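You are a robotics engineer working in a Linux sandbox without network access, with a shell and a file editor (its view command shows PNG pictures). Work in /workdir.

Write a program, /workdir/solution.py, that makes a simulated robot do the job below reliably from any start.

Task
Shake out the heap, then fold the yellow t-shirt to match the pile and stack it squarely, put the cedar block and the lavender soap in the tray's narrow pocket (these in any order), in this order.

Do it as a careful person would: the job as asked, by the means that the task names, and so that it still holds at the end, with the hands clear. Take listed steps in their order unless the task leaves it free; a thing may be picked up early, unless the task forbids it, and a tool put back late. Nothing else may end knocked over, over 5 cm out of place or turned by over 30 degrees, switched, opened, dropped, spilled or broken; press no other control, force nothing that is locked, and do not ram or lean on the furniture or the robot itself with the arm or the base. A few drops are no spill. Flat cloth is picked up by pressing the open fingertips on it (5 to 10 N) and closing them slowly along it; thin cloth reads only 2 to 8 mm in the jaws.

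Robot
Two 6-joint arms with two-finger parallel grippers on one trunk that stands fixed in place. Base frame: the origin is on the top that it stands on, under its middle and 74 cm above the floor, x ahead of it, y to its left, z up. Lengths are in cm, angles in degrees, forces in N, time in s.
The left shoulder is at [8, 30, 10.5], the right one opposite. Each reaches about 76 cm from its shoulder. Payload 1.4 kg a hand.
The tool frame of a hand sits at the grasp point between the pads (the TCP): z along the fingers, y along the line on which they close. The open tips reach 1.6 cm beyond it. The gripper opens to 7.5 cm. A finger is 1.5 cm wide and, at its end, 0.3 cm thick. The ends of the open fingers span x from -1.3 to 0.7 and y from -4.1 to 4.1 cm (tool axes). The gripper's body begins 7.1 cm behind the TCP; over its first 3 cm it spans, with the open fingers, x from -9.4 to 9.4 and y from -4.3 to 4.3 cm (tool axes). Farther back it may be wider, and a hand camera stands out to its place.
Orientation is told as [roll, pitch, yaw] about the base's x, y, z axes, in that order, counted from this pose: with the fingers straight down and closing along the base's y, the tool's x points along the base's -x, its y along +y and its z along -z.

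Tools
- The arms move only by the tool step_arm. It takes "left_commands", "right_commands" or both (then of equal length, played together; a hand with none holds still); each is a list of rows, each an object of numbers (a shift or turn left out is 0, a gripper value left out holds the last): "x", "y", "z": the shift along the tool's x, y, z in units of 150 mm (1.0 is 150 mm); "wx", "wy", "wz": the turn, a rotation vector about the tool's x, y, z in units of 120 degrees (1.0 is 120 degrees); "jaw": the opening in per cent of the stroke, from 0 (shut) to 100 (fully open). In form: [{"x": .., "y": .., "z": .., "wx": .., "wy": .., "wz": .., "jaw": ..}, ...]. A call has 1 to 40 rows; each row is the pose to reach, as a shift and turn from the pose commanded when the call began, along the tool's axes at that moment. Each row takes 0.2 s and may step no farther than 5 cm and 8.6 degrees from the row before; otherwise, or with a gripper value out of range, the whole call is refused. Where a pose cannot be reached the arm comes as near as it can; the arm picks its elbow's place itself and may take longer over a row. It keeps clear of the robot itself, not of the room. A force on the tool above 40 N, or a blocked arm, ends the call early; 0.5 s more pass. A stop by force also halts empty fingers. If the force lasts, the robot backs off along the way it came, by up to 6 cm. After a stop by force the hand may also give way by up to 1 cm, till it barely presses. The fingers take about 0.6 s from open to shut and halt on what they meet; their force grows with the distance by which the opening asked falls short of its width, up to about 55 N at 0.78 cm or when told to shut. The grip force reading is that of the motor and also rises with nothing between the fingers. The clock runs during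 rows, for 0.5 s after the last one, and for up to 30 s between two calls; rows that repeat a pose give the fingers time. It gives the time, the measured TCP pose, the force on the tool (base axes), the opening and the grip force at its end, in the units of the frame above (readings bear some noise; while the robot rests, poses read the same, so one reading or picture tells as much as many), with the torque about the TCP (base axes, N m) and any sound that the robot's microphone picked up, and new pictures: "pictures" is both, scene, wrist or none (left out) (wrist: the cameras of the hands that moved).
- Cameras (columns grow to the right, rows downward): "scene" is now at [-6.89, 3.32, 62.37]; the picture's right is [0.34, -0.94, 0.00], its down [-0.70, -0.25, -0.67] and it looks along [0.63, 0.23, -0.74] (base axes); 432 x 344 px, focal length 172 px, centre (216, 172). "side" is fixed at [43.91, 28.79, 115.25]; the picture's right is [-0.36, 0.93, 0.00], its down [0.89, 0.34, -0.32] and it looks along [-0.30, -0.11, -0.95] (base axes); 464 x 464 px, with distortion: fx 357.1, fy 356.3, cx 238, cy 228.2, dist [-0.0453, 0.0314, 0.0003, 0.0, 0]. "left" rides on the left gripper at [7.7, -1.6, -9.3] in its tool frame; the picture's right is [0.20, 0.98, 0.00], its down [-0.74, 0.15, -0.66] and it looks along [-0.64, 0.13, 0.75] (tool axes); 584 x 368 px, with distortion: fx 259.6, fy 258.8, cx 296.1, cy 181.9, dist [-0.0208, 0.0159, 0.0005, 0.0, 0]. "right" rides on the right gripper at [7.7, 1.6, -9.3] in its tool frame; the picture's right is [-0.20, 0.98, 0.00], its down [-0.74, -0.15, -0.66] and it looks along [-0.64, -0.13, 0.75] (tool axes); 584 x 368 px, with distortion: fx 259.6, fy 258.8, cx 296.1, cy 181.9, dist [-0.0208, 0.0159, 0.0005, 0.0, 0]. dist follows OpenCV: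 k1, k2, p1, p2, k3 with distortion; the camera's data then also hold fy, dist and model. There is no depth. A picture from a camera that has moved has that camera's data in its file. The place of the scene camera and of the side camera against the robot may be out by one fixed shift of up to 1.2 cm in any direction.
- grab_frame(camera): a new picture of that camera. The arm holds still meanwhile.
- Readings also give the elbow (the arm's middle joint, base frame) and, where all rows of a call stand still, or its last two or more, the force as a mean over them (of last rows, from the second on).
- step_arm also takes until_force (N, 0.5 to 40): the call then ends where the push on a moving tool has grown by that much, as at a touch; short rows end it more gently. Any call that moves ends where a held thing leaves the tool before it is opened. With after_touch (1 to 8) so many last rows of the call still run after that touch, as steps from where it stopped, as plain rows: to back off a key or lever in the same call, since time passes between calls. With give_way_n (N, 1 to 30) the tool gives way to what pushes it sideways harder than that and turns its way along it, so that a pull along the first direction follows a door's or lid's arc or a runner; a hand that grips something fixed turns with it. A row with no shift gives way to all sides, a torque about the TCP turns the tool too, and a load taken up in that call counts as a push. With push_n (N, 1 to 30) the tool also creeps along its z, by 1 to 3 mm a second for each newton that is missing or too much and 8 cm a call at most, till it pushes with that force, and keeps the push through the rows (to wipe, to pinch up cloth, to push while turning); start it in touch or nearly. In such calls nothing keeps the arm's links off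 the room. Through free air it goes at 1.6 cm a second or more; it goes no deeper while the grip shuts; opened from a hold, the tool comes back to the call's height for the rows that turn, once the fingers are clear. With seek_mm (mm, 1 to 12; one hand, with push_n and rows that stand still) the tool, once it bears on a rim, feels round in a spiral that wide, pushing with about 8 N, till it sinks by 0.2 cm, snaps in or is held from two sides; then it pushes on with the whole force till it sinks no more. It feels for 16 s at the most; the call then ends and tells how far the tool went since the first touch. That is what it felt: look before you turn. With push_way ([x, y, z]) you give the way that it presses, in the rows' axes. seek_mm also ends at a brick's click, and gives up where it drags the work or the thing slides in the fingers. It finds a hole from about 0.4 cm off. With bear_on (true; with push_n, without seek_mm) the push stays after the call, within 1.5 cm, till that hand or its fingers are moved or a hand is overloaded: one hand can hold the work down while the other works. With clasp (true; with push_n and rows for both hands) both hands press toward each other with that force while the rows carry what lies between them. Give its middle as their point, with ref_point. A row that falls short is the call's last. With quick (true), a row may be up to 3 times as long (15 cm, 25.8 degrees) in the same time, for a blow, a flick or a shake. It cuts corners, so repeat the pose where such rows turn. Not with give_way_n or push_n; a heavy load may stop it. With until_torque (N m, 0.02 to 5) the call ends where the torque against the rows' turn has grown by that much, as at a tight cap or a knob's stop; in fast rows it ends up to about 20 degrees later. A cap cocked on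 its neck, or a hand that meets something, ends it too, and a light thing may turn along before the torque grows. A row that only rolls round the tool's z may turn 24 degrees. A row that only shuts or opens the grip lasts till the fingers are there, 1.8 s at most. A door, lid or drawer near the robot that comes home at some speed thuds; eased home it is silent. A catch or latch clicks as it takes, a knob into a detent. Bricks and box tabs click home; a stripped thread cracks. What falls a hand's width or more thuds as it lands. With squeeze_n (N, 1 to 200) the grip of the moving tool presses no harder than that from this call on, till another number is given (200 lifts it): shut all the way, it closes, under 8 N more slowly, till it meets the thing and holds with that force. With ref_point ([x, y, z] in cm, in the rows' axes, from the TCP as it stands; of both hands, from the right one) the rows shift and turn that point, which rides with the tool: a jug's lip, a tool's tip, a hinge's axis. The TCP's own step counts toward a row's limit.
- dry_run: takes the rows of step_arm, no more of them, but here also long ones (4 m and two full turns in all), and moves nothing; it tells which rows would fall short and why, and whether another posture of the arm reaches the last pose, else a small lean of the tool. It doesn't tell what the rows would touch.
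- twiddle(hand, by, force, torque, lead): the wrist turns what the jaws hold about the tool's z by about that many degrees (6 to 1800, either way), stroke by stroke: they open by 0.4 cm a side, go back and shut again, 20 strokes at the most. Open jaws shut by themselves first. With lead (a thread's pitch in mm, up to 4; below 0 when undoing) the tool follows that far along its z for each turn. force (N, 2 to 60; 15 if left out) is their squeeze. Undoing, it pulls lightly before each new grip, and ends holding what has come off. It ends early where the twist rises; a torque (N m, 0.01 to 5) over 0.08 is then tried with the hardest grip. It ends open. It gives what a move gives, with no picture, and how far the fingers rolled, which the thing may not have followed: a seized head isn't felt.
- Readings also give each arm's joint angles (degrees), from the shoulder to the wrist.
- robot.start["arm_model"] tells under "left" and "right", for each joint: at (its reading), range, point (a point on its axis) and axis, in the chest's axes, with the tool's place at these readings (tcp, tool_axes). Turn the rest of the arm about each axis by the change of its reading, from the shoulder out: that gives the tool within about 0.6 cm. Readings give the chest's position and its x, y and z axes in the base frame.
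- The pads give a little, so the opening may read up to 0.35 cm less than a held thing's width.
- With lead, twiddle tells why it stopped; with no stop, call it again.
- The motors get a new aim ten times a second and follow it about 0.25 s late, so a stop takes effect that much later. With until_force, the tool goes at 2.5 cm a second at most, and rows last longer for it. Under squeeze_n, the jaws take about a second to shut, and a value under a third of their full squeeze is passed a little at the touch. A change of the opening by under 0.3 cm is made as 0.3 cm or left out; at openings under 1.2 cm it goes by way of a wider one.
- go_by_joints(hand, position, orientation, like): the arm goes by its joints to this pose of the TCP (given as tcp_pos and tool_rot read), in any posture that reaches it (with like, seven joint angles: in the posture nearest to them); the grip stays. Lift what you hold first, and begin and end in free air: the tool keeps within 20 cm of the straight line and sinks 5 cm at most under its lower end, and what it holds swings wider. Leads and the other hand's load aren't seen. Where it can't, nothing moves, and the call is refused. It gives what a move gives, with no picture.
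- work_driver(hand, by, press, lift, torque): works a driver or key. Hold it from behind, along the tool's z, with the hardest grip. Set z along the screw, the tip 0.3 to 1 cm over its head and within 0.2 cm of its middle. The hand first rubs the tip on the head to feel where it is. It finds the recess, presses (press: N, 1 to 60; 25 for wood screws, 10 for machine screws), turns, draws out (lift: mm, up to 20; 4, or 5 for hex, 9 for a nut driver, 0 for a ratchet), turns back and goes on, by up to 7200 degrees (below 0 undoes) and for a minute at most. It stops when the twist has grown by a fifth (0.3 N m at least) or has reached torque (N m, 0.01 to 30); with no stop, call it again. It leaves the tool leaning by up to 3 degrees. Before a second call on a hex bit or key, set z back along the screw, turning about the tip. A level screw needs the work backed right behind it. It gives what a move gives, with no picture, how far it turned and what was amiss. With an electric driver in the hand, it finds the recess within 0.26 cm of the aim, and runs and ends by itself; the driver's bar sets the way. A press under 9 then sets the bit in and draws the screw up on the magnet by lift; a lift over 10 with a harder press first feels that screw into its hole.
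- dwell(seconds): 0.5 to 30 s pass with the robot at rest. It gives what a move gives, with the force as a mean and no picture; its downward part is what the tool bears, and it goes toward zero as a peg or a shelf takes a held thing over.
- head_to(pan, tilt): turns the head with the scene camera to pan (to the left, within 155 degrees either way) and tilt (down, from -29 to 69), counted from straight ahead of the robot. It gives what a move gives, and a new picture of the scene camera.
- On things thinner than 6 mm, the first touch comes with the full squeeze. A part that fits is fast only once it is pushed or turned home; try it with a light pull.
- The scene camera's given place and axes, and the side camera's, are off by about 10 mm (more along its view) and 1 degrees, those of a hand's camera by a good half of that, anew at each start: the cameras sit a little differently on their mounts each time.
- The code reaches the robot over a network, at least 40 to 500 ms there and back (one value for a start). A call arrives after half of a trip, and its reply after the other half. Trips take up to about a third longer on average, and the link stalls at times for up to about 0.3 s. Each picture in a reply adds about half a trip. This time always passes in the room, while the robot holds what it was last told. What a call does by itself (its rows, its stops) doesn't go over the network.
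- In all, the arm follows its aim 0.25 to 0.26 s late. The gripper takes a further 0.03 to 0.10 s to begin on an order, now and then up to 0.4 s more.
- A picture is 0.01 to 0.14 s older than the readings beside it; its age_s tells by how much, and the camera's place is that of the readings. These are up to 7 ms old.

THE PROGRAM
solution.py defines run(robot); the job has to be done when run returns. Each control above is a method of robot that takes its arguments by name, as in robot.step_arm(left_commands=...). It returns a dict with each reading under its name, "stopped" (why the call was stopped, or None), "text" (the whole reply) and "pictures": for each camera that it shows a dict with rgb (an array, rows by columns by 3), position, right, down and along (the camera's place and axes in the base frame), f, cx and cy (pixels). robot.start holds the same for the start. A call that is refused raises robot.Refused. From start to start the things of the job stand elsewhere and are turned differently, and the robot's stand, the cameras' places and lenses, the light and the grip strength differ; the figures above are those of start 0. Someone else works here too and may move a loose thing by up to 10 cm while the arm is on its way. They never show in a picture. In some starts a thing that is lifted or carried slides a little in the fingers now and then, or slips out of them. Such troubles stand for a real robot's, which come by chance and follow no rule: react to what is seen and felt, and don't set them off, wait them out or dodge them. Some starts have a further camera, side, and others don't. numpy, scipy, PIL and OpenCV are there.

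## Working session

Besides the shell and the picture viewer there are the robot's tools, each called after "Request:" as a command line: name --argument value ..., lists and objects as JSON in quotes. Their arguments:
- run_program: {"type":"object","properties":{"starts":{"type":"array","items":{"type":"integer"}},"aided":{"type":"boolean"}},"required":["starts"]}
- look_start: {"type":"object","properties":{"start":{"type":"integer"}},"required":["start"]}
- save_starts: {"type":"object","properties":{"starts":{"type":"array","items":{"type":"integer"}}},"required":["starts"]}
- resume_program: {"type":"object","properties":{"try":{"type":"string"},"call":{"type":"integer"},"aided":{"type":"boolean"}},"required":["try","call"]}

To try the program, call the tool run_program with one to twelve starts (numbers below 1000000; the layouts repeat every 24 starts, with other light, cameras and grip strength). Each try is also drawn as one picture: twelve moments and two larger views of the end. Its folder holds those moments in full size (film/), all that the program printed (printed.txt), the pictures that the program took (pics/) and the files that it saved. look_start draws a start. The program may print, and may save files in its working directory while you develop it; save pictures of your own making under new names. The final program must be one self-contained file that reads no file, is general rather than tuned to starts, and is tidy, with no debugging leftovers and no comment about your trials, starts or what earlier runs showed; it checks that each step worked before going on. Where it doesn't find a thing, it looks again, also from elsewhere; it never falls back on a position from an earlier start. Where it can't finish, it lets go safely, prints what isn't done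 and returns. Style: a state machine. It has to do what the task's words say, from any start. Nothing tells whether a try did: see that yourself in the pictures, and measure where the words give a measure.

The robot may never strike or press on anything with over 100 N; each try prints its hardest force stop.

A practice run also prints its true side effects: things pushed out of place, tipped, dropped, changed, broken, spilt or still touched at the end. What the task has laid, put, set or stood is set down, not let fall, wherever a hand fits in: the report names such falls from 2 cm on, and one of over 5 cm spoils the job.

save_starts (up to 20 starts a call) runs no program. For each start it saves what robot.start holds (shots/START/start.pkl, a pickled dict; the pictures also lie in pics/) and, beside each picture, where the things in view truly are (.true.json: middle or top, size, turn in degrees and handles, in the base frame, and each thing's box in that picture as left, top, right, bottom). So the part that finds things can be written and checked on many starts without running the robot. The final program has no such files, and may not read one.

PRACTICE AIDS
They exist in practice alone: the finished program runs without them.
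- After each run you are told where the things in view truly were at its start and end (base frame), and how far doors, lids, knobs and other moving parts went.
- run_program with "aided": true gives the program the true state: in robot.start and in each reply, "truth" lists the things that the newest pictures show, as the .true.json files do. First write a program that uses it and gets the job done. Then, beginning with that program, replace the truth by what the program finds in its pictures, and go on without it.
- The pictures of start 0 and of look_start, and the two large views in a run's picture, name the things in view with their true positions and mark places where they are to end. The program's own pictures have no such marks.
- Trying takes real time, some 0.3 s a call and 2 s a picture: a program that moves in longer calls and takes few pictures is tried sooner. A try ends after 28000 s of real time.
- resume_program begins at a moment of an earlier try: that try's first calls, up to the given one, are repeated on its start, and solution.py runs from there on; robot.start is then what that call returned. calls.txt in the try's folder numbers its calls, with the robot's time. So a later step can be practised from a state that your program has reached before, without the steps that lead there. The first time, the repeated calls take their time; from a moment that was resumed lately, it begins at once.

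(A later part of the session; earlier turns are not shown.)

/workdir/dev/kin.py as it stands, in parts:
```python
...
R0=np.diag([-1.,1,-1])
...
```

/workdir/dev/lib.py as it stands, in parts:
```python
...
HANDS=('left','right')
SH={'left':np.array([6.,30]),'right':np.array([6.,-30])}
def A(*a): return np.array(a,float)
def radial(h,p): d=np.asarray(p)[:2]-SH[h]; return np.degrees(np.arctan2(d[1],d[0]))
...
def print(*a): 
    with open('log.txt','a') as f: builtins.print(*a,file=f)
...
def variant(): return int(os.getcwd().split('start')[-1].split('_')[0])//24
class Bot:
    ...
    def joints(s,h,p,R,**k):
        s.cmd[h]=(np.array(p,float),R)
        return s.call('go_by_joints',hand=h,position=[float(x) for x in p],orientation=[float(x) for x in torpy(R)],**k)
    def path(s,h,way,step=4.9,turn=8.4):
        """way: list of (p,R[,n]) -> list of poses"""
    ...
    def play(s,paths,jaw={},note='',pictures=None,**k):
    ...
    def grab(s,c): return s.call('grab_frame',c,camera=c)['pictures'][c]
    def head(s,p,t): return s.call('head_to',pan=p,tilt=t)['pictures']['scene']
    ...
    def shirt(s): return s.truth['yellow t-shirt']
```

View /workdir/out/a.png

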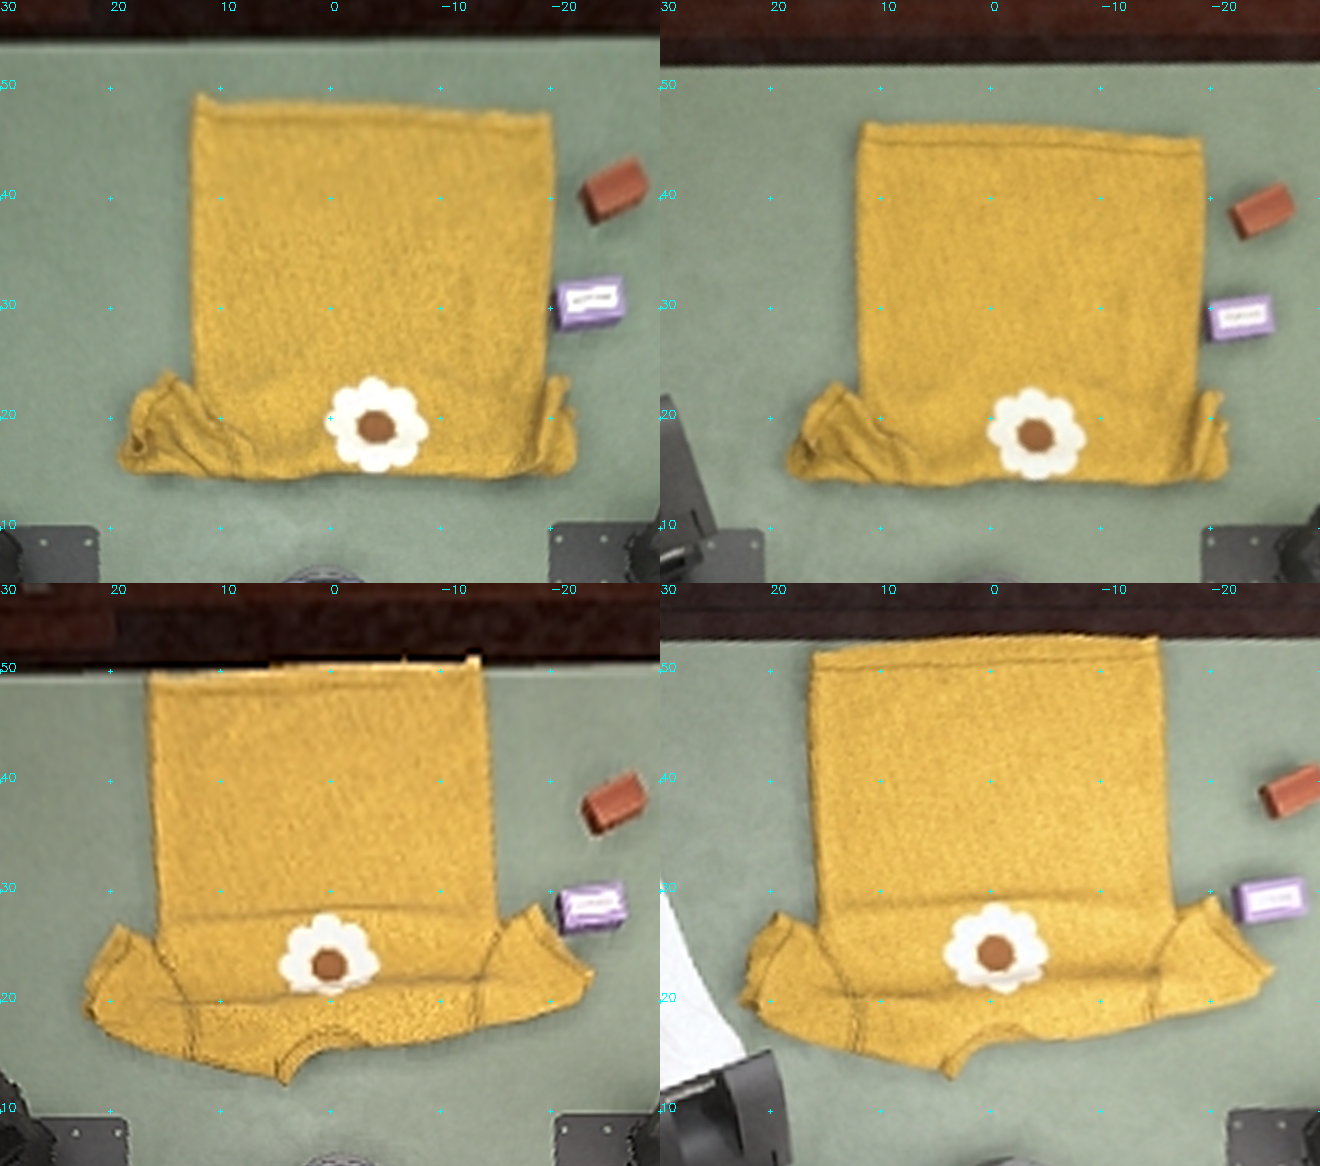

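```bash
cd /workdir
cat > dev/mot.py <<'E'
from lib import *
import kin
DOWN=np.diag([-1.,1,-1])
def unit(v): v=np.asarray(v,float); return v/np.linalg.norm(v)
def ang(v): return np.degrees(np.arctan2(v[1],v[0]))
def dirn(a): return np.array([np.cos(np.radians(a)),np.sin(np.radians(a))])
def margins(h,p,R):
    sg=1 if h=='left' else -1
    W=p-4.4*R[...,0]-16.63*R[...,2]-[6,30*sg,10.5]
    a=np.arctan2(W[...,1],W[...,0]);ca,sa=np.cos(a),np.sin(a);z=R[...,2];x=R[...,0]
    s=np.arctan2(z[...,0]*ca+z[...,1]*sa,z[...,2]);s=np.where(s<-np.pi/2,s+2*np.pi,s)
    u=np.hypot(W[...,0],W[...,1])-2-7.4*np.sin(s);v=W[...,2]-7.4*np.cos(s)
    c=(u*u+v*v-26.4**2-25.22**2)/(2*26.4*25.22);b=np.arccos(np.clip(c,-1,1))
    q2=np.arctan2(u,v)-np.arctan2(25.22*np.sin(b),26.4+25.22*np.cos(b))
    x0=np.stack([ca*np.cos(s),sa*np.cos(s),-np.sin(s)],-1)
    roll=np.arctan2((x*np.cross(z,x0)).sum(-1),(x*x0).sum(-1))
    q=np.degrees(np.stack([-sg*a,q2,b,s-q2-b,np.pi/2+sg*np.arcsin(np.clip(z[...,1]*ca-z[...,0]*sa,-1,1)),roll],-1))+[0,0,13.77,-13.77,0,0]
    return np.minimum((q-[-148,-88,24,-88,2,-118]).min(-1),([173,118,175,88,178,118]-q).min(-1))
LEANS=np.arange(0,126,2.)
def frames(h,P):
    """rows x,y,z,yaw,lean -> rotation matrices, leaning outward as far as reach needs"""
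    d=P[:,:2]-SH[h];d/=np.linalg.norm(d,axis=1)[:,None];ax=np.c_[d[:,1],-d[:,0],0*d[:,0]]
    base=Rot.from_euler('z',P[:,3],degrees=True).as_matrix()@DOWN
    t=P[:,4,None]+LEANS
    R=Rot.from_rotvec((ax[:,None]*np.radians(t)[...,None]).reshape(-1,3)).as_matrix().reshape(len(P),-1,3,3)@base[:,None]
    m=margins(h,P[:,None,:3],R)-3
    k=np.where((m>=0).any(1),(m>=0).argmax(1),m.argmax(1));i=np.arange(len(P));j=np.maximum(k-1,0)
    f=np.where((k>0)&(m[i,k]>=0),np.clip(m[i,k]/(m[i,k]-m[i,j]+1e-9),0,1),0)
    return Rot.from_rotvec(ax*np.radians(t[i,k]-2*f)[:,None]).as_matrix()@base
class Bot2(Bot):
    def __init__(s,robot):
        super().__init__(robot); s.at={}
    def home(s,h,w):
        w=np.r_[w,0][:5]; s.joints(h,w[:3],frames(h,w[None])[0]); s.at[h]=w
    def rows(s,way,step=4.9,turn=8.4):
        way={h:[s.at[h]]+[np.r_[w,0][:5] for w in v] for h,v in way.items()}
        n=len(next(iter(way.values())));D={h:[] for h in way};ends=[]
        for i in range(1,n):
            m=int(max(max(np.linalg.norm(v[i][:3]-v[i-1][:3])/.35,np.abs(v[i][3:]-v[i-1][3:]).max()/1.5) for v in way.values()))+1
            for h,v in way.items(): D[h]+=list(np.linspace(v[i-1],v[i],m+1)[1:])
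            ends.append(len(D[h])-1)
        D={h:np.array(v) for h,v in D.items()};F={h:frames(h,v) for h,v in D.items()}
        out={h:[] for h in way};cur={h:s.cmd[h] for h in way};i=0;N=ends[-1]+1
        while i<N:
            ok=np.ones(N-i,bool)
            for h in way:
                ok&=np.linalg.norm(D[h][i:,:3]-cur[h][0],axis=1)<=step
                ok&=(np.einsum('ij,nij->n',cur[h][1],F[h][i:])-1)/2>=np.cos(np.radians(turn))
            j=N-1 if ok.all() else i+ok.argmin()-1
            if j<i:
                for h in way:
                    v=Rot.from_matrix(cur[h][1].T@F[h][i]).as_rotvec();d=D[h][i,:3]-cur[h][0]
                    f=min(1,.95*np.radians(turn)/(np.linalg.norm(v)+1e-9),.95*step/(np.linalg.norm(d)+1e-9))
                    cur[h]=(cur[h][0]+f*d,cur[h][1]@Rot.from_rotvec(f*v).as_matrix());out[h].append(cur[h])
                continue
            j=min([j]+[e for e in ends if e>=i]) if s.corners else j
            for h in way: cur[h]=(D[h][j,:3],F[h][j]);out[h].append(cur[h])
            i=j+1
        for h in way: s.at[h]=way[h][-1]
        return out
    corners=True
    def go(s,way,step=4.9,turn=8.4,jaw=None,pre=0,post=0,**k):
        if k.get('quick'): step,turn=max(step,9),max(turn,18)
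        P=s.rows(way,step,turn)
        wig=lambda c,i:(c[0]+[0,0,.06*(i%2)],c[1])
        P={h:[wig(s.cmd[h],pre-i) for i in range(pre)]+v+[wig(v[-1],post-1-i) for i in range(post)] for h,v in P.items()}
        return s.play(P,{} if jaw is None else {h:jaw for h in way},**k)
def fit_yaw(h,g,close,want=0):
    rad=radial(h,g)+want; return (ang(close)+90-rad+90)%180-90+rad
E
cat > solution.py <<'E'
import sys; sys.path.insert(0,'/workdir/dev')
from mot import *
def pinch(b,T,op=55,mode=0,z=0.7,pictures=None):
    """T: hand->(xy,yaw)"""
    b.go({h:[(*g,9,y),(*g,3.5,y)] for h,(g,y) in T.items()},jaw=op,note='over',quick=True,post=1)
    if mode==0:   # quick shut
        b.go({h:[(*g,2,y),(*g,z,y)] for h,(g,y) in T.items()},post=8,jaw=[op]*4+[0],note='shut',pictures=pictures)
    elif mode==1: # ramp in moving rows
        b.go({h:[(*g,2,y),(*g,z,y)] for h,(g,y) in T.items()},post=10,jaw=[op]*4+[op*.8,op*.6,op*.4,0],note='shut',pictures=pictures)
    else:         # ramp, ease off the press
        b.go({h:[(*g,2,y),(*g,z,y)] for h,(g,y) in T.items()},post=4,jaw=[op]*4+[op*.7,op*.4],note='press')
        b.go({h:[(*g,z+.4,y),(*g,z+.7,y)] for h,(g,y) in T.items()},jaw=0,post=2,note='shut',pictures=pictures)
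def shake(b,hs,**k):
    D=[-12,-12,0,0,-12,-12,0,0]
    b.play({h:[(b.cmd[h][0]+A(0,0,e),b.cmd[h][1]) for e in D] for h in hs},quick=True,note='shake',**k)
PARK={'left':(22,42,18,0),'right':(22,-42,18,0)}
def release(b,hs,op=55,side=True):
    b.go({h:[b.at[h]+[0,0,3,0,0],b.at[h]+[0,0,8,0,0]] for h in hs},pre=4,jaw=op,note='open')
    b.go({h:[PARK[h]] for h in hs},quick=True,post=1,note='park',pictures='scene')
    if side: b.grab('side')
def C(b): return np.array(b.shirt['own_corners'])[:,:2]
def mapping(robot,b):
    for yo in (-90,-45,0,45,90):
        print('yaw offset',yo)
        for x in (24,20,16,12,8,4):
            row=''
            for y in range(26,-27,-4):
                p=A(x,y,2);R=frames('left',A(x,y,2,radial('left',p)+yo,0)[None])[0];p0,R0=b.cmd['left']
                rows=[dict(zip(('x','y','z','wx','wy','wz'),map(float,np.r_[R0.T@(q-p0)/15,np.degrees(Rot.from_matrix(R0.T@R).as_rotvec())/120]))) for q in (A(26,y,8),p)]
                t=robot.dry_run(left_commands=rows)['text']; row+='.' if 'row 2' not in t else ('B' if 'body' in t.split('row 2',1)[1] else 'j' if 'joint' in t else '?')
            print(x,row)
@safe
def run(robot):
    k=variant(); mode=k%3
    b=Bot2(robot); c=np.array(b.shirt['centre'][:2]); K=C(b)
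    b.home('right',PARK['right']); b.home('left',PARK['left']); b.head(0,56)
    if k==11: return mapping(robot,b)
    T={}
    for h,i in(('left',2),('right',3)):
        u=unit(c-K[i]); g=K[i]+u; T[h]=(g,fit_yaw(h,g,u))
    pinch(b,T,mode=mode)
    y0=4
    both=lambda x,z,d:{'left':(x,y0+d/2,z,-70),'right':(x,y0-d/2,z,70)}
    W=[{h:b.at[h]+[0,0,10,0,0] for h in HANDS},both(55,30,42)]
    b.go({h:[w[h] for w in W] for h in HANDS},note='lift',jaw=0); shake(b,HANDS)
    W=[both(55,26,42),both(36,14,42),both(17,3,40)]
    b.go({h:[w[h] for w in W] for h in HANDS},note='lay')
    if k in (6,7,8):
        release(b,['right']); K=C(b); u=unit(K[0]-K[1]); v=unit(K[2]-K[1]); g=K[1]+u*1.3+v*.7
        pinch(b,{'right':(g,fit_yaw('right',g,v,40))},mode=mode)
    else:
        release(b,HANDS); K=C(b); u=unit(K[0]-K[1]); v=A(u[1],-u[0])
    if k in (9,10):
        g=K[1]+u*1.3+v*.7; g2=K[2]+u*1
        pinch(b,{'right':(g,fit_yaw('right',g,v,40)),'left':(g2,fit_yaw('left',g2,u))},mode=mode)
    if k<6:
        T={'left':K[1]+u*1.3+v*.7,'right':K[0]-u*1.3+v*.7}
        pinch(b,{h:(g,fit_yaw(h,g,v,-50)) for h,g in T.items()},mode=mode)
        b.go({'left':[b.at['left']+[0,0,10,0,0],(38,20,47,-70)],'right':[b.at['right']+[0,0,10,0,0],(38,-8.5,47,-70)]},note='lift',jaw=0); shake(b,HANDS,pictures='scene')
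        b.go({'left':[(24,24,47,-40),(18,22,46,-20)],'right':[(44,3.5,47,-20),(46.3,20,46,10)]},note='turn',pictures='scene')
        b.go({'left':[(18,22,41,-20),(17,-8,12,0),(17,-17,2.6,0)],'right':[(46.3,20,41,10),(45.6,-8,12,0),(45.6,-17,2.6,0)]},note='lay')
    else:
        b.go({'left':[b.at['left']+[0,0,10,0,0],(56,21,32,-70)],'right':[b.at['right']+[0,0,10,0,0],(56,-13.5,32,70)]},note='lift',jaw=0); shake(b,HANDS,pictures='scene')
        b.go({'left':[(56,21,14,-70),(40,21,7,-70),(12,18,3,-70)],'right':[(56,-13.5,14,70),(44,-13.5,7,70),(19,-15.7,3,70)]},note='lay')
    release(b,HANDS)
    # side folds
    for side in (0,1):
        K=C(b); o=(K[0]+K[1])/2; u=unit(K[0]-K[1]); v=A(u[1],-u[0]); v*=np.sign(v@(np.array(b.shirt['centre'][:2])-o))
        if side==0: O,U,V=o,u*np.sign(u[0]),v; near=0 if K[0][0]<K[1][0] else 1
        i=near if side==0 else 1-near; sg=-1 if side==0 else 1
        if side==1: O=K[i]-U*15.6
        hem=K[i]; sl=K[3-i]; w=U*sg
        if k%2==0: G={'right':(hem-w*1.2+V*.7,V),'left':(sl-w*1.5-V*1.2,V)}
        else: G={'right':(hem-w*.7+V*1.5,w),'left':(sl-w*.9-V*1.5,w)}
        pinch(b,{h:(g,fit_yaw(h,g,d,{'left':20,'right':-20}[h]*(1 if k%2==0 else -1))) for h,(g,d) in G.items()},mode=mode,op=50,pictures='wrist' if side==0 else None)
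        way={}
        for h,(g,d) in G.items():
            r=(g-O)@w-8.9; y=b.at[h][3]
            way[h]=[(*(g-w*r*(1-np.cos(a))),2.2+max(r,3)*.8*np.sin(a)+.9*a/np.pi,y) for a in np.linspace(0,np.pi,8)[1:]]
        b.go(way,note='fold',jaw=0,pictures='scene'); release(b,HANDS,op=45)
E
for i in 13 37 157 229; do python3 dev/mock.py $i; tail -3 /tmp/mock_start$i/log.txt | grep -i error; done 2>&1 | cut -c1-200
```

```text
MOCK: falls short left 11.9 [18. 22. 46.] [-25.9 -60.8  -4.6] [  1.2 -14.6  24.3  87.   61.3  -1.6]
MOCK: falls short left 2.7 [18.  22.  42.7] [-25.9 -60.8  -4.6] [ -2.5 -30.2  59.1  87.   58.   -4.1]
mock time 68.5
MOCK: falls short left 11.9 [18. 22. 46.] [-25.9 -60.8  -4.6] [  1.2 -14.6  24.3  87.   61.3  -1.6]
MOCK: falls short left 2.7 [18.  22.  42.7] [-25.9 -60.8  -4.6] [ -2.5 -30.2  59.1  87.   58.   -4.1]
mock time 70.7
mock time 62.8
mock time 63.0
```

```bash
cd /workdir; python3 - <<'E'
s=open('solution.py').read()
a=s.index("        b.go({'left':[(24,24,47");e=s.index("    else:\n        b.go({'left':[b.at['left']+[0,0,10,0,0],(56")
s=s[:a]+"""        b.go({'left':[(42,26,47,-60),(45.5,22,46,-70)],'right':[(24,3.5,47,0),(18,15,46,30)]},note='turn',pictures='scene')
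        b.go({'left':[(45.5,22,41,-70),(45.6,-8,12,-90),(45.6,-17,2.6,-90)],'right':[(17.5,16,41,30),(17,-8,12,0),(17,-17,2.6,0)]},note='lay')
"""+s[e:]
open('solution.py','w').write(s)
E
for i in 13 37; do python3 dev/mock.py $i; tail -3 /tmp/mock_start$i/log.txt | grep -i error; done 2>&1 | cut -c1-200
```

```text
mock time 68.3
mock time 70.5
```

Request:
run_program --starts '[13,37,61,85,109,133,157,181,205,229,253,277]' --aided true

```text
start 13: the program ran to its end; ended at 76 s after 32 calls; force stops 0; side effects: none; picture: runs/009_start13/film.png
truly, at the start (base frame, cm): yellow t-shirt middle [30.5, -0.4, 3.2], its own corners (two of the hem, then the upper outer ends) [[37.9, 2.6, 0.1], [31.3, -0.5, 0.1], [22.6, 7.4, 0.1], [38.2, -5.9, 0.1]], the middle of its top edge [21.9, -1.0, 0.5], 21% lying open; cedar block middle [37.9, -25.5, 1.0], turned 116.0 degrees; tray's narrow pocket top [16.3, 53.0, 0.4], turned 90.0 degrees; lavender soap middle [28.1, -23.2, 1.0], turned 97.0 degrees; folded t-shirt middle [33.9, 53.2, 3.6], turned 91.0 degrees; folded t-shirt middle [33.1, 53.1, 1.5], turned 89.0 degrees; drawer tray middle [30.5, 53.0, 1.3], turned 90.0 degrees
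truly, at the end (base frame, cm): yellow t-shirt middle [29.2, 2.2, 1.4], its own corners (two of the hem, then the upper outer ends) [[22.3, -18.2, 0.2], [33.7, -18.9, 2.1], [30.2, 13.1, 3.2], [23.7, 8.9, 2.0]], the middle of its top edge [33.4, 13.4, 0.1], 35% lying open; cedar block middle [37.9, -25.5, 1.0], turned 116.0 degrees; tray's narrow pocket top [16.3, 53.0, 0.4], turned 90.0 degrees; lavender soap middle [28.1, -23.2, 1.0], turned 97.0 degrees; folded t-shirt middle [33.9, 53.2, 3.6], turned 91.0 degrees; drawer tray middle [30.5, 53.0, 1.3], turned 90.0 degrees; folded t-shirt middle [33.1, 53.1, 1.5], turned 89.0 degrees

start 37: the program ran to its end; ended at 68 s after 32 calls; force stops 0; side effects: none; picture: runs/009_start37/film.png
truly, at the start (base frame, cm): yellow t-shirt middle [30.5, -0.4, 3.2], its own corners (two of the hem, then the upper outer ends) [[37.9, 2.6, 0.1], [31.3, -0.5, 0.1], [22.6, 7.4, 0.1], [38.2, -5.9, 0.1]], the middle of its top edge [21.9, -1.0, 0.5], 21% lying open; cedar block middle [37.9, -25.5, 1.0], turned 116.0 degrees; tray's narrow pocket top [16.3, 53.0, 0.4], turned 90.0 degrees; lavender soap middle [28.1, -23.2, 1.0], turned 97.0 degrees; folded t-shirt middle [33.9, 53.2, 3.6], turned 91.0 degrees; folded t-shirt middle [33.1, 53.1, 1.5], turned 89.0 degrees; drawer tray middle [30.5, 53.0, 1.3], turned 90.0 degrees
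truly, at the end (base frame, cm): yellow t-shirt middle [32.2, 2.6, 0.9], its own corners (two of the hem, then the upper outer ends) [[16.8, -19.2, 0.5], [44.9, -18.7, 1.7], [50.3, 14.0, 0.2], [19.1, 9.7, 0.9]], the middle of its top edge [33.1, 17.3, 0.4], 80% lying open; cedar block middle [37.9, -25.5, 1.0], turned 116.0 degrees; tray's narrow pocket top [16.3, 53.0, 0.4], turned 90.0 degrees; lavender soap middle [28.1, -23.2, 1.0], turned 97.0 degrees

start 61: the program ran to its end; ended at 93 s after 36 calls; force stops 0; side effects: none; picture: runs/009_start61/film.png
truly, at the start (base frame, cm): yellow t-shirt middle [30.5, -0.4, 3.2], its own corners (two of the hem, then the upper outer ends) [[37.9, 2.6, 0.1], [31.3, -0.5, 0.1], [22.6, 7.4, 0.1], [38.2, -5.9, 0.1]], the middle of its top edge [21.9, -1.0, 0.5], 21% lying open; cedar block middle [37.9, -25.5, 1.0], turned 116.0 degrees; tray's narrow pocket top [16.3, 53.0, 0.4], turned 90.0 degrees; lavender soap middle [28.1, -23.2, 1.0], turned 97.0 degrees; folded t-shirt middle [33.9, 53.2, 3.6], turned 91.0 degrees; folded t-shirt middle [33.1, 53.1, 1.5], turned 89.0 degrees; drawer tray middle [30.5, 53.0, 1.3], turned 90.0 degrees
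truly, at the end (base frame, cm): yellow t-shirt middle [31.5, 1.6, 1.2], its own corners (two of the hem, then the upper outer ends) [[26.3, -19.6, 2.4], [34.2, -19.0, 3.3], [34.7, 10.7, 2.1], [25.2, 7.3, 2.3]], the middle of its top edge [34.0, 16.4, 0.2], 35% lying open; cedar block middle [37.9, -25.5, 1.0], turned 116.0 degrees; tray's narrow pocket top [16.3, 53.0, 0.4], turned 90.0 degrees; lavender soap middle [28.0, -23.5, 1.0], turned 98.0 degrees; folded t-shirt middle [33.9, 53.2, 3.6], turned 91.0 degrees; drawer tray middle [30.5, 53.0, 1.3], turned 90.0 degrees; folded t-shirt middle [33.1, 53.1, 1.5], turned 89.0 degrees

start 85: the program ran to its end; ended at 79 s after 32 calls; force stops 0; side effects: none; picture: runs/009_start85/film.png
truly, at the start (base frame, cm): yellow t-shirt middle [30.5, -0.4, 3.2], its own corners (two of the hem, then the upper outer ends) [[37.9, 2.6, 0.1], [31.3, -0.5, 0.1], [22.6, 7.4, 0.1], [38.2, -5.9, 0.1]], the middle of its top edge [21.9, -1.0, 0.5], 21% lying open; cedar block middle [37.9, -25.5, 1.0], turned 116.0 degrees; tray's narrow pocket top [16.3, 53.0, 0.4], turned 90.0 degrees; lavender soap middle [28.1, -23.2, 1.0], turned 97.0 degrees; folded t-shirt middle [33.9, 53.2, 3.6], turned 91.0 degrees; folded t-shirt middle [33.1, 53.1, 1.5], turned 89.0 degrees; drawer tray middle [30.5, 53.0, 1.3], turned 90.0 degrees
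truly, at the end (base frame, cm): yellow t-shirt middle [31.3, 2.7, 0.8], its own corners (two of the hem, then the upper outer ends) [[17.3, -19.2, 0.7], [45.2, -17.9, 1.6], [47.8, 14.0, 0.6], [16.7, 9.1, 0.5]], the middle of its top edge [33.1, 17.2, 0.2], 77% lying open; cedar block middle [37.9, -25.5, 1.0], turned 116.0 degrees; tray's narrow pocket top [16.3, 53.0, 0.4], turned 90.0 degrees; lavender soap middle [28.1, -23.2, 1.0], turned 97.0 degrees

start 109: the program ran to its end; ended at 92 s after 32 calls; force stops 0; side effects: none; picture: runs/009_start109/film.png
truly, at the start (base frame, cm): yellow t-shirt middle [30.5, -0.4, 3.2], its own corners (two of the hem, then the upper outer ends) [[37.9, 2.6, 0.1], [31.3, -0.5, 0.1], [22.6, 7.4, 0.1], [38.2, -5.9, 0.1]], the middle of its top edge [21.9, -1.0, 0.5], 21% lying open; cedar block middle [37.9, -25.5, 1.0], turned 116.0 degrees; tray's narrow pocket top [16.3, 53.0, 0.4], turned 90.0 degrees; lavender soap middle [28.1, -23.2, 1.0], turned 97.0 degrees; folded t-shirt middle [33.9, 53.2, 3.6], turned 91.0 degrees; folded t-shirt middle [33.1, 53.1, 1.5], turned 89.0 degrees; drawer tray middle [30.5, 53.0, 1.3], turned 90.0 degrees
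truly, at the end (base frame, cm): yellow t-shirt middle [32.3, 3.0, 1.6], its own corners (two of the hem, then the upper outer ends) [[24.8, -16.4, 0.2], [34.9, -18.8, 2.2], [34.8, 11.2, 2.0], [28.5, 9.9, 2.7]], the middle of its top edge [36.0, 17.6, 0.2], 32% lying open; cedar block middle [37.9, -25.5, 1.0], turned 116.0 degrees; tray's narrow pocket top [16.3, 53.0, 0.4], turned 90.0 degrees; lavender soap middle [28.1, -23.2, 1.0], turned 97.0 degrees; folded t-shirt middle [33.9, 53.2, 3.6], turned 91.0 degrees; drawer tray middle [30.5, 53.0, 1.3], turned 90.0 degrees; folded t-shirt middle [33.1, 53.1, 1.5], turned 89.0 degrees

start 133: the program ran to its end; ended at 76 s after 36 calls; force stops 0; side effects: none; picture: runs/009_start133/film.png
truly, at the start (base frame, cm): yellow t-shirt middle [30.5, -0.4, 3.2], its own corners (two of the hem, then the upper outer ends) [[37.9, 2.6, 0.1], [31.3, -0.5, 0.1], [22.6, 7.4, 0.1], [38.2, -5.9, 0.1]], the middle of its top edge [21.9, -1.0, 0.5], 21% lying open; cedar block middle [37.9, -25.5, 1.0], turned 116.0 degrees; tray's narrow pocket top [16.3, 53.0, 0.4], turned 90.0 degrees; lavender soap middle [28.1, -23.2, 1.0], turned 97.0 degrees; folded t-shirt middle [33.9, 53.2, 3.6], turned 91.0 degrees; folded t-shirt middle [33.1, 53.1, 1.5], turned 89.0 degrees; drawer tray middle [30.5, 53.0, 1.3], turned 90.0 degrees
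truly, at the end (base frame, cm): yellow t-shirt middle [30.9, 2.3, 0.9], its own corners (two of the hem, then the upper outer ends) [[18.1, -19.9, 0.2], [45.6, -18.8, 1.9], [48.4, 16.0, 0.9], [15.2, 8.5, 0.8]], the middle of its top edge [32.7, 14.2, 0.2], 77% lying open; cedar block middle [37.9, -25.5, 1.0], turned 116.0 degrees; tray's narrow pocket top [16.3, 53.0, 0.4], turned 90.0 degrees; lavender soap middle [28.1, -23.2, 1.0], turned 97.0 degrees; folded t-shirt middle [33.9, 53.2, 3.6], turned 91.0 degrees; drawer tray middle [30.5, 53.0, 1.3], turned 90.0 degrees; folded t-shirt middle [33.1, 53.1, 1.5], turned 89.0 degrees

start 157: the program ran to its end; ended at 71 s after 31 calls; force stops 0; side effects: none; picture: runs/009_start157/film.png
truly, at the start (base frame, cm): yellow t-shirt middle [30.5, -0.4, 3.2], its own corners (two of the hem, then the upper outer ends) [[37.9, 2.6, 0.1], [31.3, -0.5, 0.1], [22.6, 7.4, 0.1], [38.2, -5.9, 0.1]], the middle of its top edge [21.9, -1.0, 0.5], 21% lying open; cedar block middle [37.9, -25.5, 1.0], turned 116.0 degrees; tray's narrow pocket top [16.3, 53.0, 0.4], turned 90.0 degrees; lavender soap middle [28.1, -23.2, 1.0], turned 97.0 degrees; folded t-shirt middle [33.9, 53.2, 3.6], turned 91.0 degrees; folded t-shirt middle [33.1, 53.1, 1.5], turned 89.0 degrees; drawer tray middle [30.5, 53.0, 1.3], turned 90.0 degrees
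truly, at the end (base frame, cm): yellow t-shirt middle [42.7, 3.6, 0.5], its own corners (two of the hem, then the upper outer ends) [[48.5, -18.4, 1.3], [28.7, -13.0, 2.0], [38.3, 14.2, 2.7], [54.0, 9.8, -8.6]], the middle of its top edge [39.5, 22.5, 0.2], 53% lying open; cedar block middle [37.9, -25.5, 1.0], turned 116.0 degrees; tray's narrow pocket top [16.3, 53.0, 0.4], turned 90.0 degrees; lavender soap middle [28.1, -23.2, 1.0], turned 97.0 degrees; folded t-shirt middle [33.9, 53.2, 3.6], turned 91.0 degrees; folded t-shirt middle [33.1, 53.1, 1.5], turned 89.0 degrees; drawer tray middle [30.5, 53.0, 1.3], turned 90.0 degrees

start 181: the program ran to its end; ended at 80 s after 31 calls; force stops 0; side effects: none; picture: runs/009_start181/film.png
truly, at the start (base frame, cm): yellow t-shirt middle [30.5, -0.4, 3.2], its own corners (two of the hem, then the upper outer ends) [[37.9, 2.6, 0.1], [31.3, -0.5, 0.1], [22.6, 7.4, 0.1], [38.2, -5.9, 0.1]], the middle of its top edge [21.9, -1.0, 0.5], 21% lying open; cedar block middle [37.9, -25.5, 1.0], turned 116.0 degrees; tray's narrow pocket top [16.3, 53.0, 0.4], turned 90.0 degrees; lavender soap middle [28.1, -23.2, 1.0], turned 97.0 degrees; folded t-shirt middle [33.9, 53.2, 3.6], turned 91.0 degrees; folded t-shirt middle [33.1, 53.1, 1.5], turned 89.0 degrees; drawer tray middle [30.5, 53.0, 1.3], turned 90.0 degrees
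truly, at the end (base frame, cm): yellow t-shirt middle [41.7, 4.5, 0.3], its own corners (two of the hem, then the upper outer ends) [[46.0, -17.9, 0.9], [28.1, -13.8, 1.6], [39.3, 15.0, 0.9], [53.9, 10.5, -8.0]], the middle of its top edge [40.1, 24.4, 0.2], 57% lying open; cedar block middle [37.9, -25.5, 1.0], turned 116.0 degrees; tray's narrow pocket top [16.3, 53.0, 0.4], turned 90.0 degrees; lavender soap middle [28.1, -23.2, 1.0], turned 97.0 degrees; folded t-shirt middle [33.9, 53.2, 3.6], turned 91.0 degrees; drawer tray middle [30.5, 53.0, 1.3], turned 90.0 degrees; folded t-shirt middle [33.1, 53.1, 1.5], turned 89.0 degrees

start 205: the program ran to its end; ended at 81 s after 35 calls; force stops 0; side effects: none; picture: runs/009_start205/film.png
truly, at the start (base frame, cm): yellow t-shirt middle [30.5, -0.4, 3.2], its own corners (two of the hem, then the upper outer ends) [[37.9, 2.6, 0.1], [31.3, -0.5, 0.1], [22.6, 7.4, 0.1], [38.2, -5.9, 0.1]], the middle of its top edge [21.9, -1.0, 0.5], 21% lying open; cedar block middle [37.9, -25.5, 1.0], turned 116.0 degrees; tray's narrow pocket top [16.3, 53.0, 0.4], turned 90.0 degrees; lavender soap middle [28.1, -23.2, 1.0], turned 97.0 degrees; folded t-shirt middle [33.9, 53.2, 3.6], turned 91.0 degrees; folded t-shirt middle [33.1, 53.1, 1.5], turned 89.0 degrees; drawer tray middle [30.5, 53.0, 1.3], turned 90.0 degrees
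truly, at the end (base frame, cm): yellow t-shirt middle [43.8, 2.3, 0.4], its own corners (two of the hem, then the upper outer ends) [[47.6, -20.2, 0.7], [28.0, -12.3, 1.5], [40.0, 13.0, 2.4], [53.3, 8.8, -10.0]], the middle of its top edge [44.5, 21.6, 1.0], 50% lying open; cedar block middle [37.9, -25.5, 1.0], turned 116.0 degrees; tray's narrow pocket top [16.3, 53.0, 0.4], turned 90.0 degrees; lavender soap middle [28.1, -23.2, 1.0], turned 97.0 degrees; folded t-shirt middle [33.9, 53.2, 3.6], turned 91.0 degrees; folded t-shirt middle [33.1, 53.1, 1.5], turned 89.0 degrees; drawer tray middle [30.5, 53.0, 1.3], turned 90.0 degrees

start 229: the program ran to its end; ended at 77 s after 31 calls; force stops 0; side effects: none; picture: runs/009_start229/film.png
truly, at the start (base frame, cm): yellow t-shirt middle [30.5, -0.4, 3.2], its own corners (two of the hem, then the upper outer ends) [[37.9, 2.6, 0.1], [31.3, -0.5, 0.1], [22.6, 7.4, 0.1], [38.2, -5.9, 0.1]], the middle of its top edge [21.9, -1.0, 0.5], 21% lying open; cedar block middle [37.9, -25.5, 1.0], turned 116.0 degrees; tray's narrow pocket top [16.3, 53.0, 0.4], turned 90.0 degrees; lavender soap middle [28.1, -23.2, 1.0], turned 97.0 degrees; folded t-shirt middle [33.9, 53.2, 3.6], turned 91.0 degrees; folded t-shirt middle [33.1, 53.1, 1.5], turned 89.0 degrees; drawer tray middle [30.5, 53.0, 1.3], turned 90.0 degrees
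truly, at the end (base frame, cm): yellow t-shirt middle [42.3, 5.2, 0.4], its own corners (two of the hem, then the upper outer ends) [[47.3, -17.3, 0.7], [29.4, -13.2, 1.7], [41.4, 16.9, 1.9], [53.4, 13.8, -7.6]], the middle of its top edge [37.4, 25.2, 0.2], 53% lying open; cedar block middle [37.9, -25.5, 1.0], turned 116.0 degrees; tray's narrow pocket top [16.3, 53.0, 0.4], turned 90.0 degrees; lavender soap middle [28.1, -23.2, 1.0], turned 97.0 degrees; folded t-shirt middle [33.9, 53.2, 3.6], turned 91.0 degrees; drawer tray middle [30.5, 53.0, 1.3], turned 90.0 degrees; folded t-shirt middle [33.1, 53.1, 1.5], turned 89.0 degrees

start 253: the program ran to its end; ended at 89 s after 31 calls; force stops 0; side effects: none; picture: runs/009_start253/film.png
truly, at the start (base frame, cm): yellow t-shirt middle [30.5, -0.4, 3.2], its own corners (two of the hem, then the upper outer ends) [[37.9, 2.6, 0.1], [31.3, -0.5, 0.1], [22.6, 7.4, 0.1], [38.2, -5.9, 0.1]], the middle of its top edge [21.9, -1.0, 0.5], 21% lying open; cedar block middle [37.9, -25.5, 1.0], turned 116.0 degrees; tray's narrow pocket top [16.3, 53.0, 0.4], turned 90.0 degrees; lavender soap middle [28.1, -23.2, 1.0], turned 97.0 degrees; folded t-shirt middle [33.9, 53.2, 3.6], turned 91.0 degrees; folded t-shirt middle [33.1, 53.1, 1.5], turned 89.0 degrees; drawer tray middle [30.5, 53.0, 1.3], turned 90.0 degrees
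truly, at the end (base frame, cm): yellow t-shirt middle [42.5, 5.4, 0.4], its own corners (two of the hem, then the upper outer ends) [[47.9, -16.9, 0.8], [28.2, -11.5, 1.0], [36.4, 19.8, 2.3], [54.0, 12.8, -9.2]], the middle of its top edge [39.3, 24.9, 0.2], 53% lying open; cedar block middle [37.9, -25.5, 1.0], turned 116.0 degrees; tray's narrow pocket top [16.3, 53.0, 0.4], turned 90.0 degrees; lavender soap middle [28.1, -23.2, 1.0], turned 97.0 degrees; folded t-shirt middle [33.9, 53.2, 3.6], turned 91.0 degrees; folded t-shirt middle [33.1, 53.1, 1.5], turned 89.0 degrees; drawer tray middle [30.5, 53.0, 1.3], turned 90.0 degrees

start 277: the program ran to its end; ended at 36 s after 423 calls; force stops 0; side effects: none; picture: runs/009_start277/film.png
truly, at the start (base frame, cm): yellow t-shirt middle [30.5, -0.4, 3.2], its own corners (two of the hem, then the upper outer ends) [[37.9, 2.6, 0.1], [31.3, -0.5, 0.1], [22.6, 7.4, 0.1], [38.2, -5.9, 0.1]], the middle of its top edge [21.9, -1.0, 0.5], 21% lying open; cedar block middle [37.9, -25.5, 1.0], turned 116.0 degrees; tray's narrow pocket top [16.3, 53.0, 0.4], turned 90.0 degrees; lavender soap middle [28.1, -23.2, 1.0], turned 97.0 degrees; folded t-shirt middle [33.9, 53.2, 3.6], turned 91.0 degrees; folded t-shirt middle [33.1, 53.1, 1.5], turned 89.0 degrees; drawer tray middle [30.5, 53.0, 1.3], turned 90.0 degrees
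truly, at the end (base frame, cm): yellow t-shirt middle [30.5, -0.4, 3.2], its own corners (two of the hem, then the upper outer ends) [[37.9, 2.6, 0.1], [31.3, -0.5, 0.1], [22.6, 7.4, 0.1], [38.2, -5.9, 0.1]], the middle of its top edge [21.9, -1.0, 0.5], 21% lying open; cedar block middle [37.9, -25.5, 1.0], turned 116.0 degrees; tray's narrow pocket top [16.3, 53.0, 0.4], turned 90.0 degrees; lavender soap middle [28.1, -23.2, 1.0], turned 97.0 degrees; folded t-shirt middle [33.9, 53.2, 3.6], turned 91.0 degrees; drawer tray middle [30.5, 53.0, 1.3], turned 90.0 degrees; folded t-shirt middle [33.1, 53.1, 1.5], turned 89.0 degrees
```

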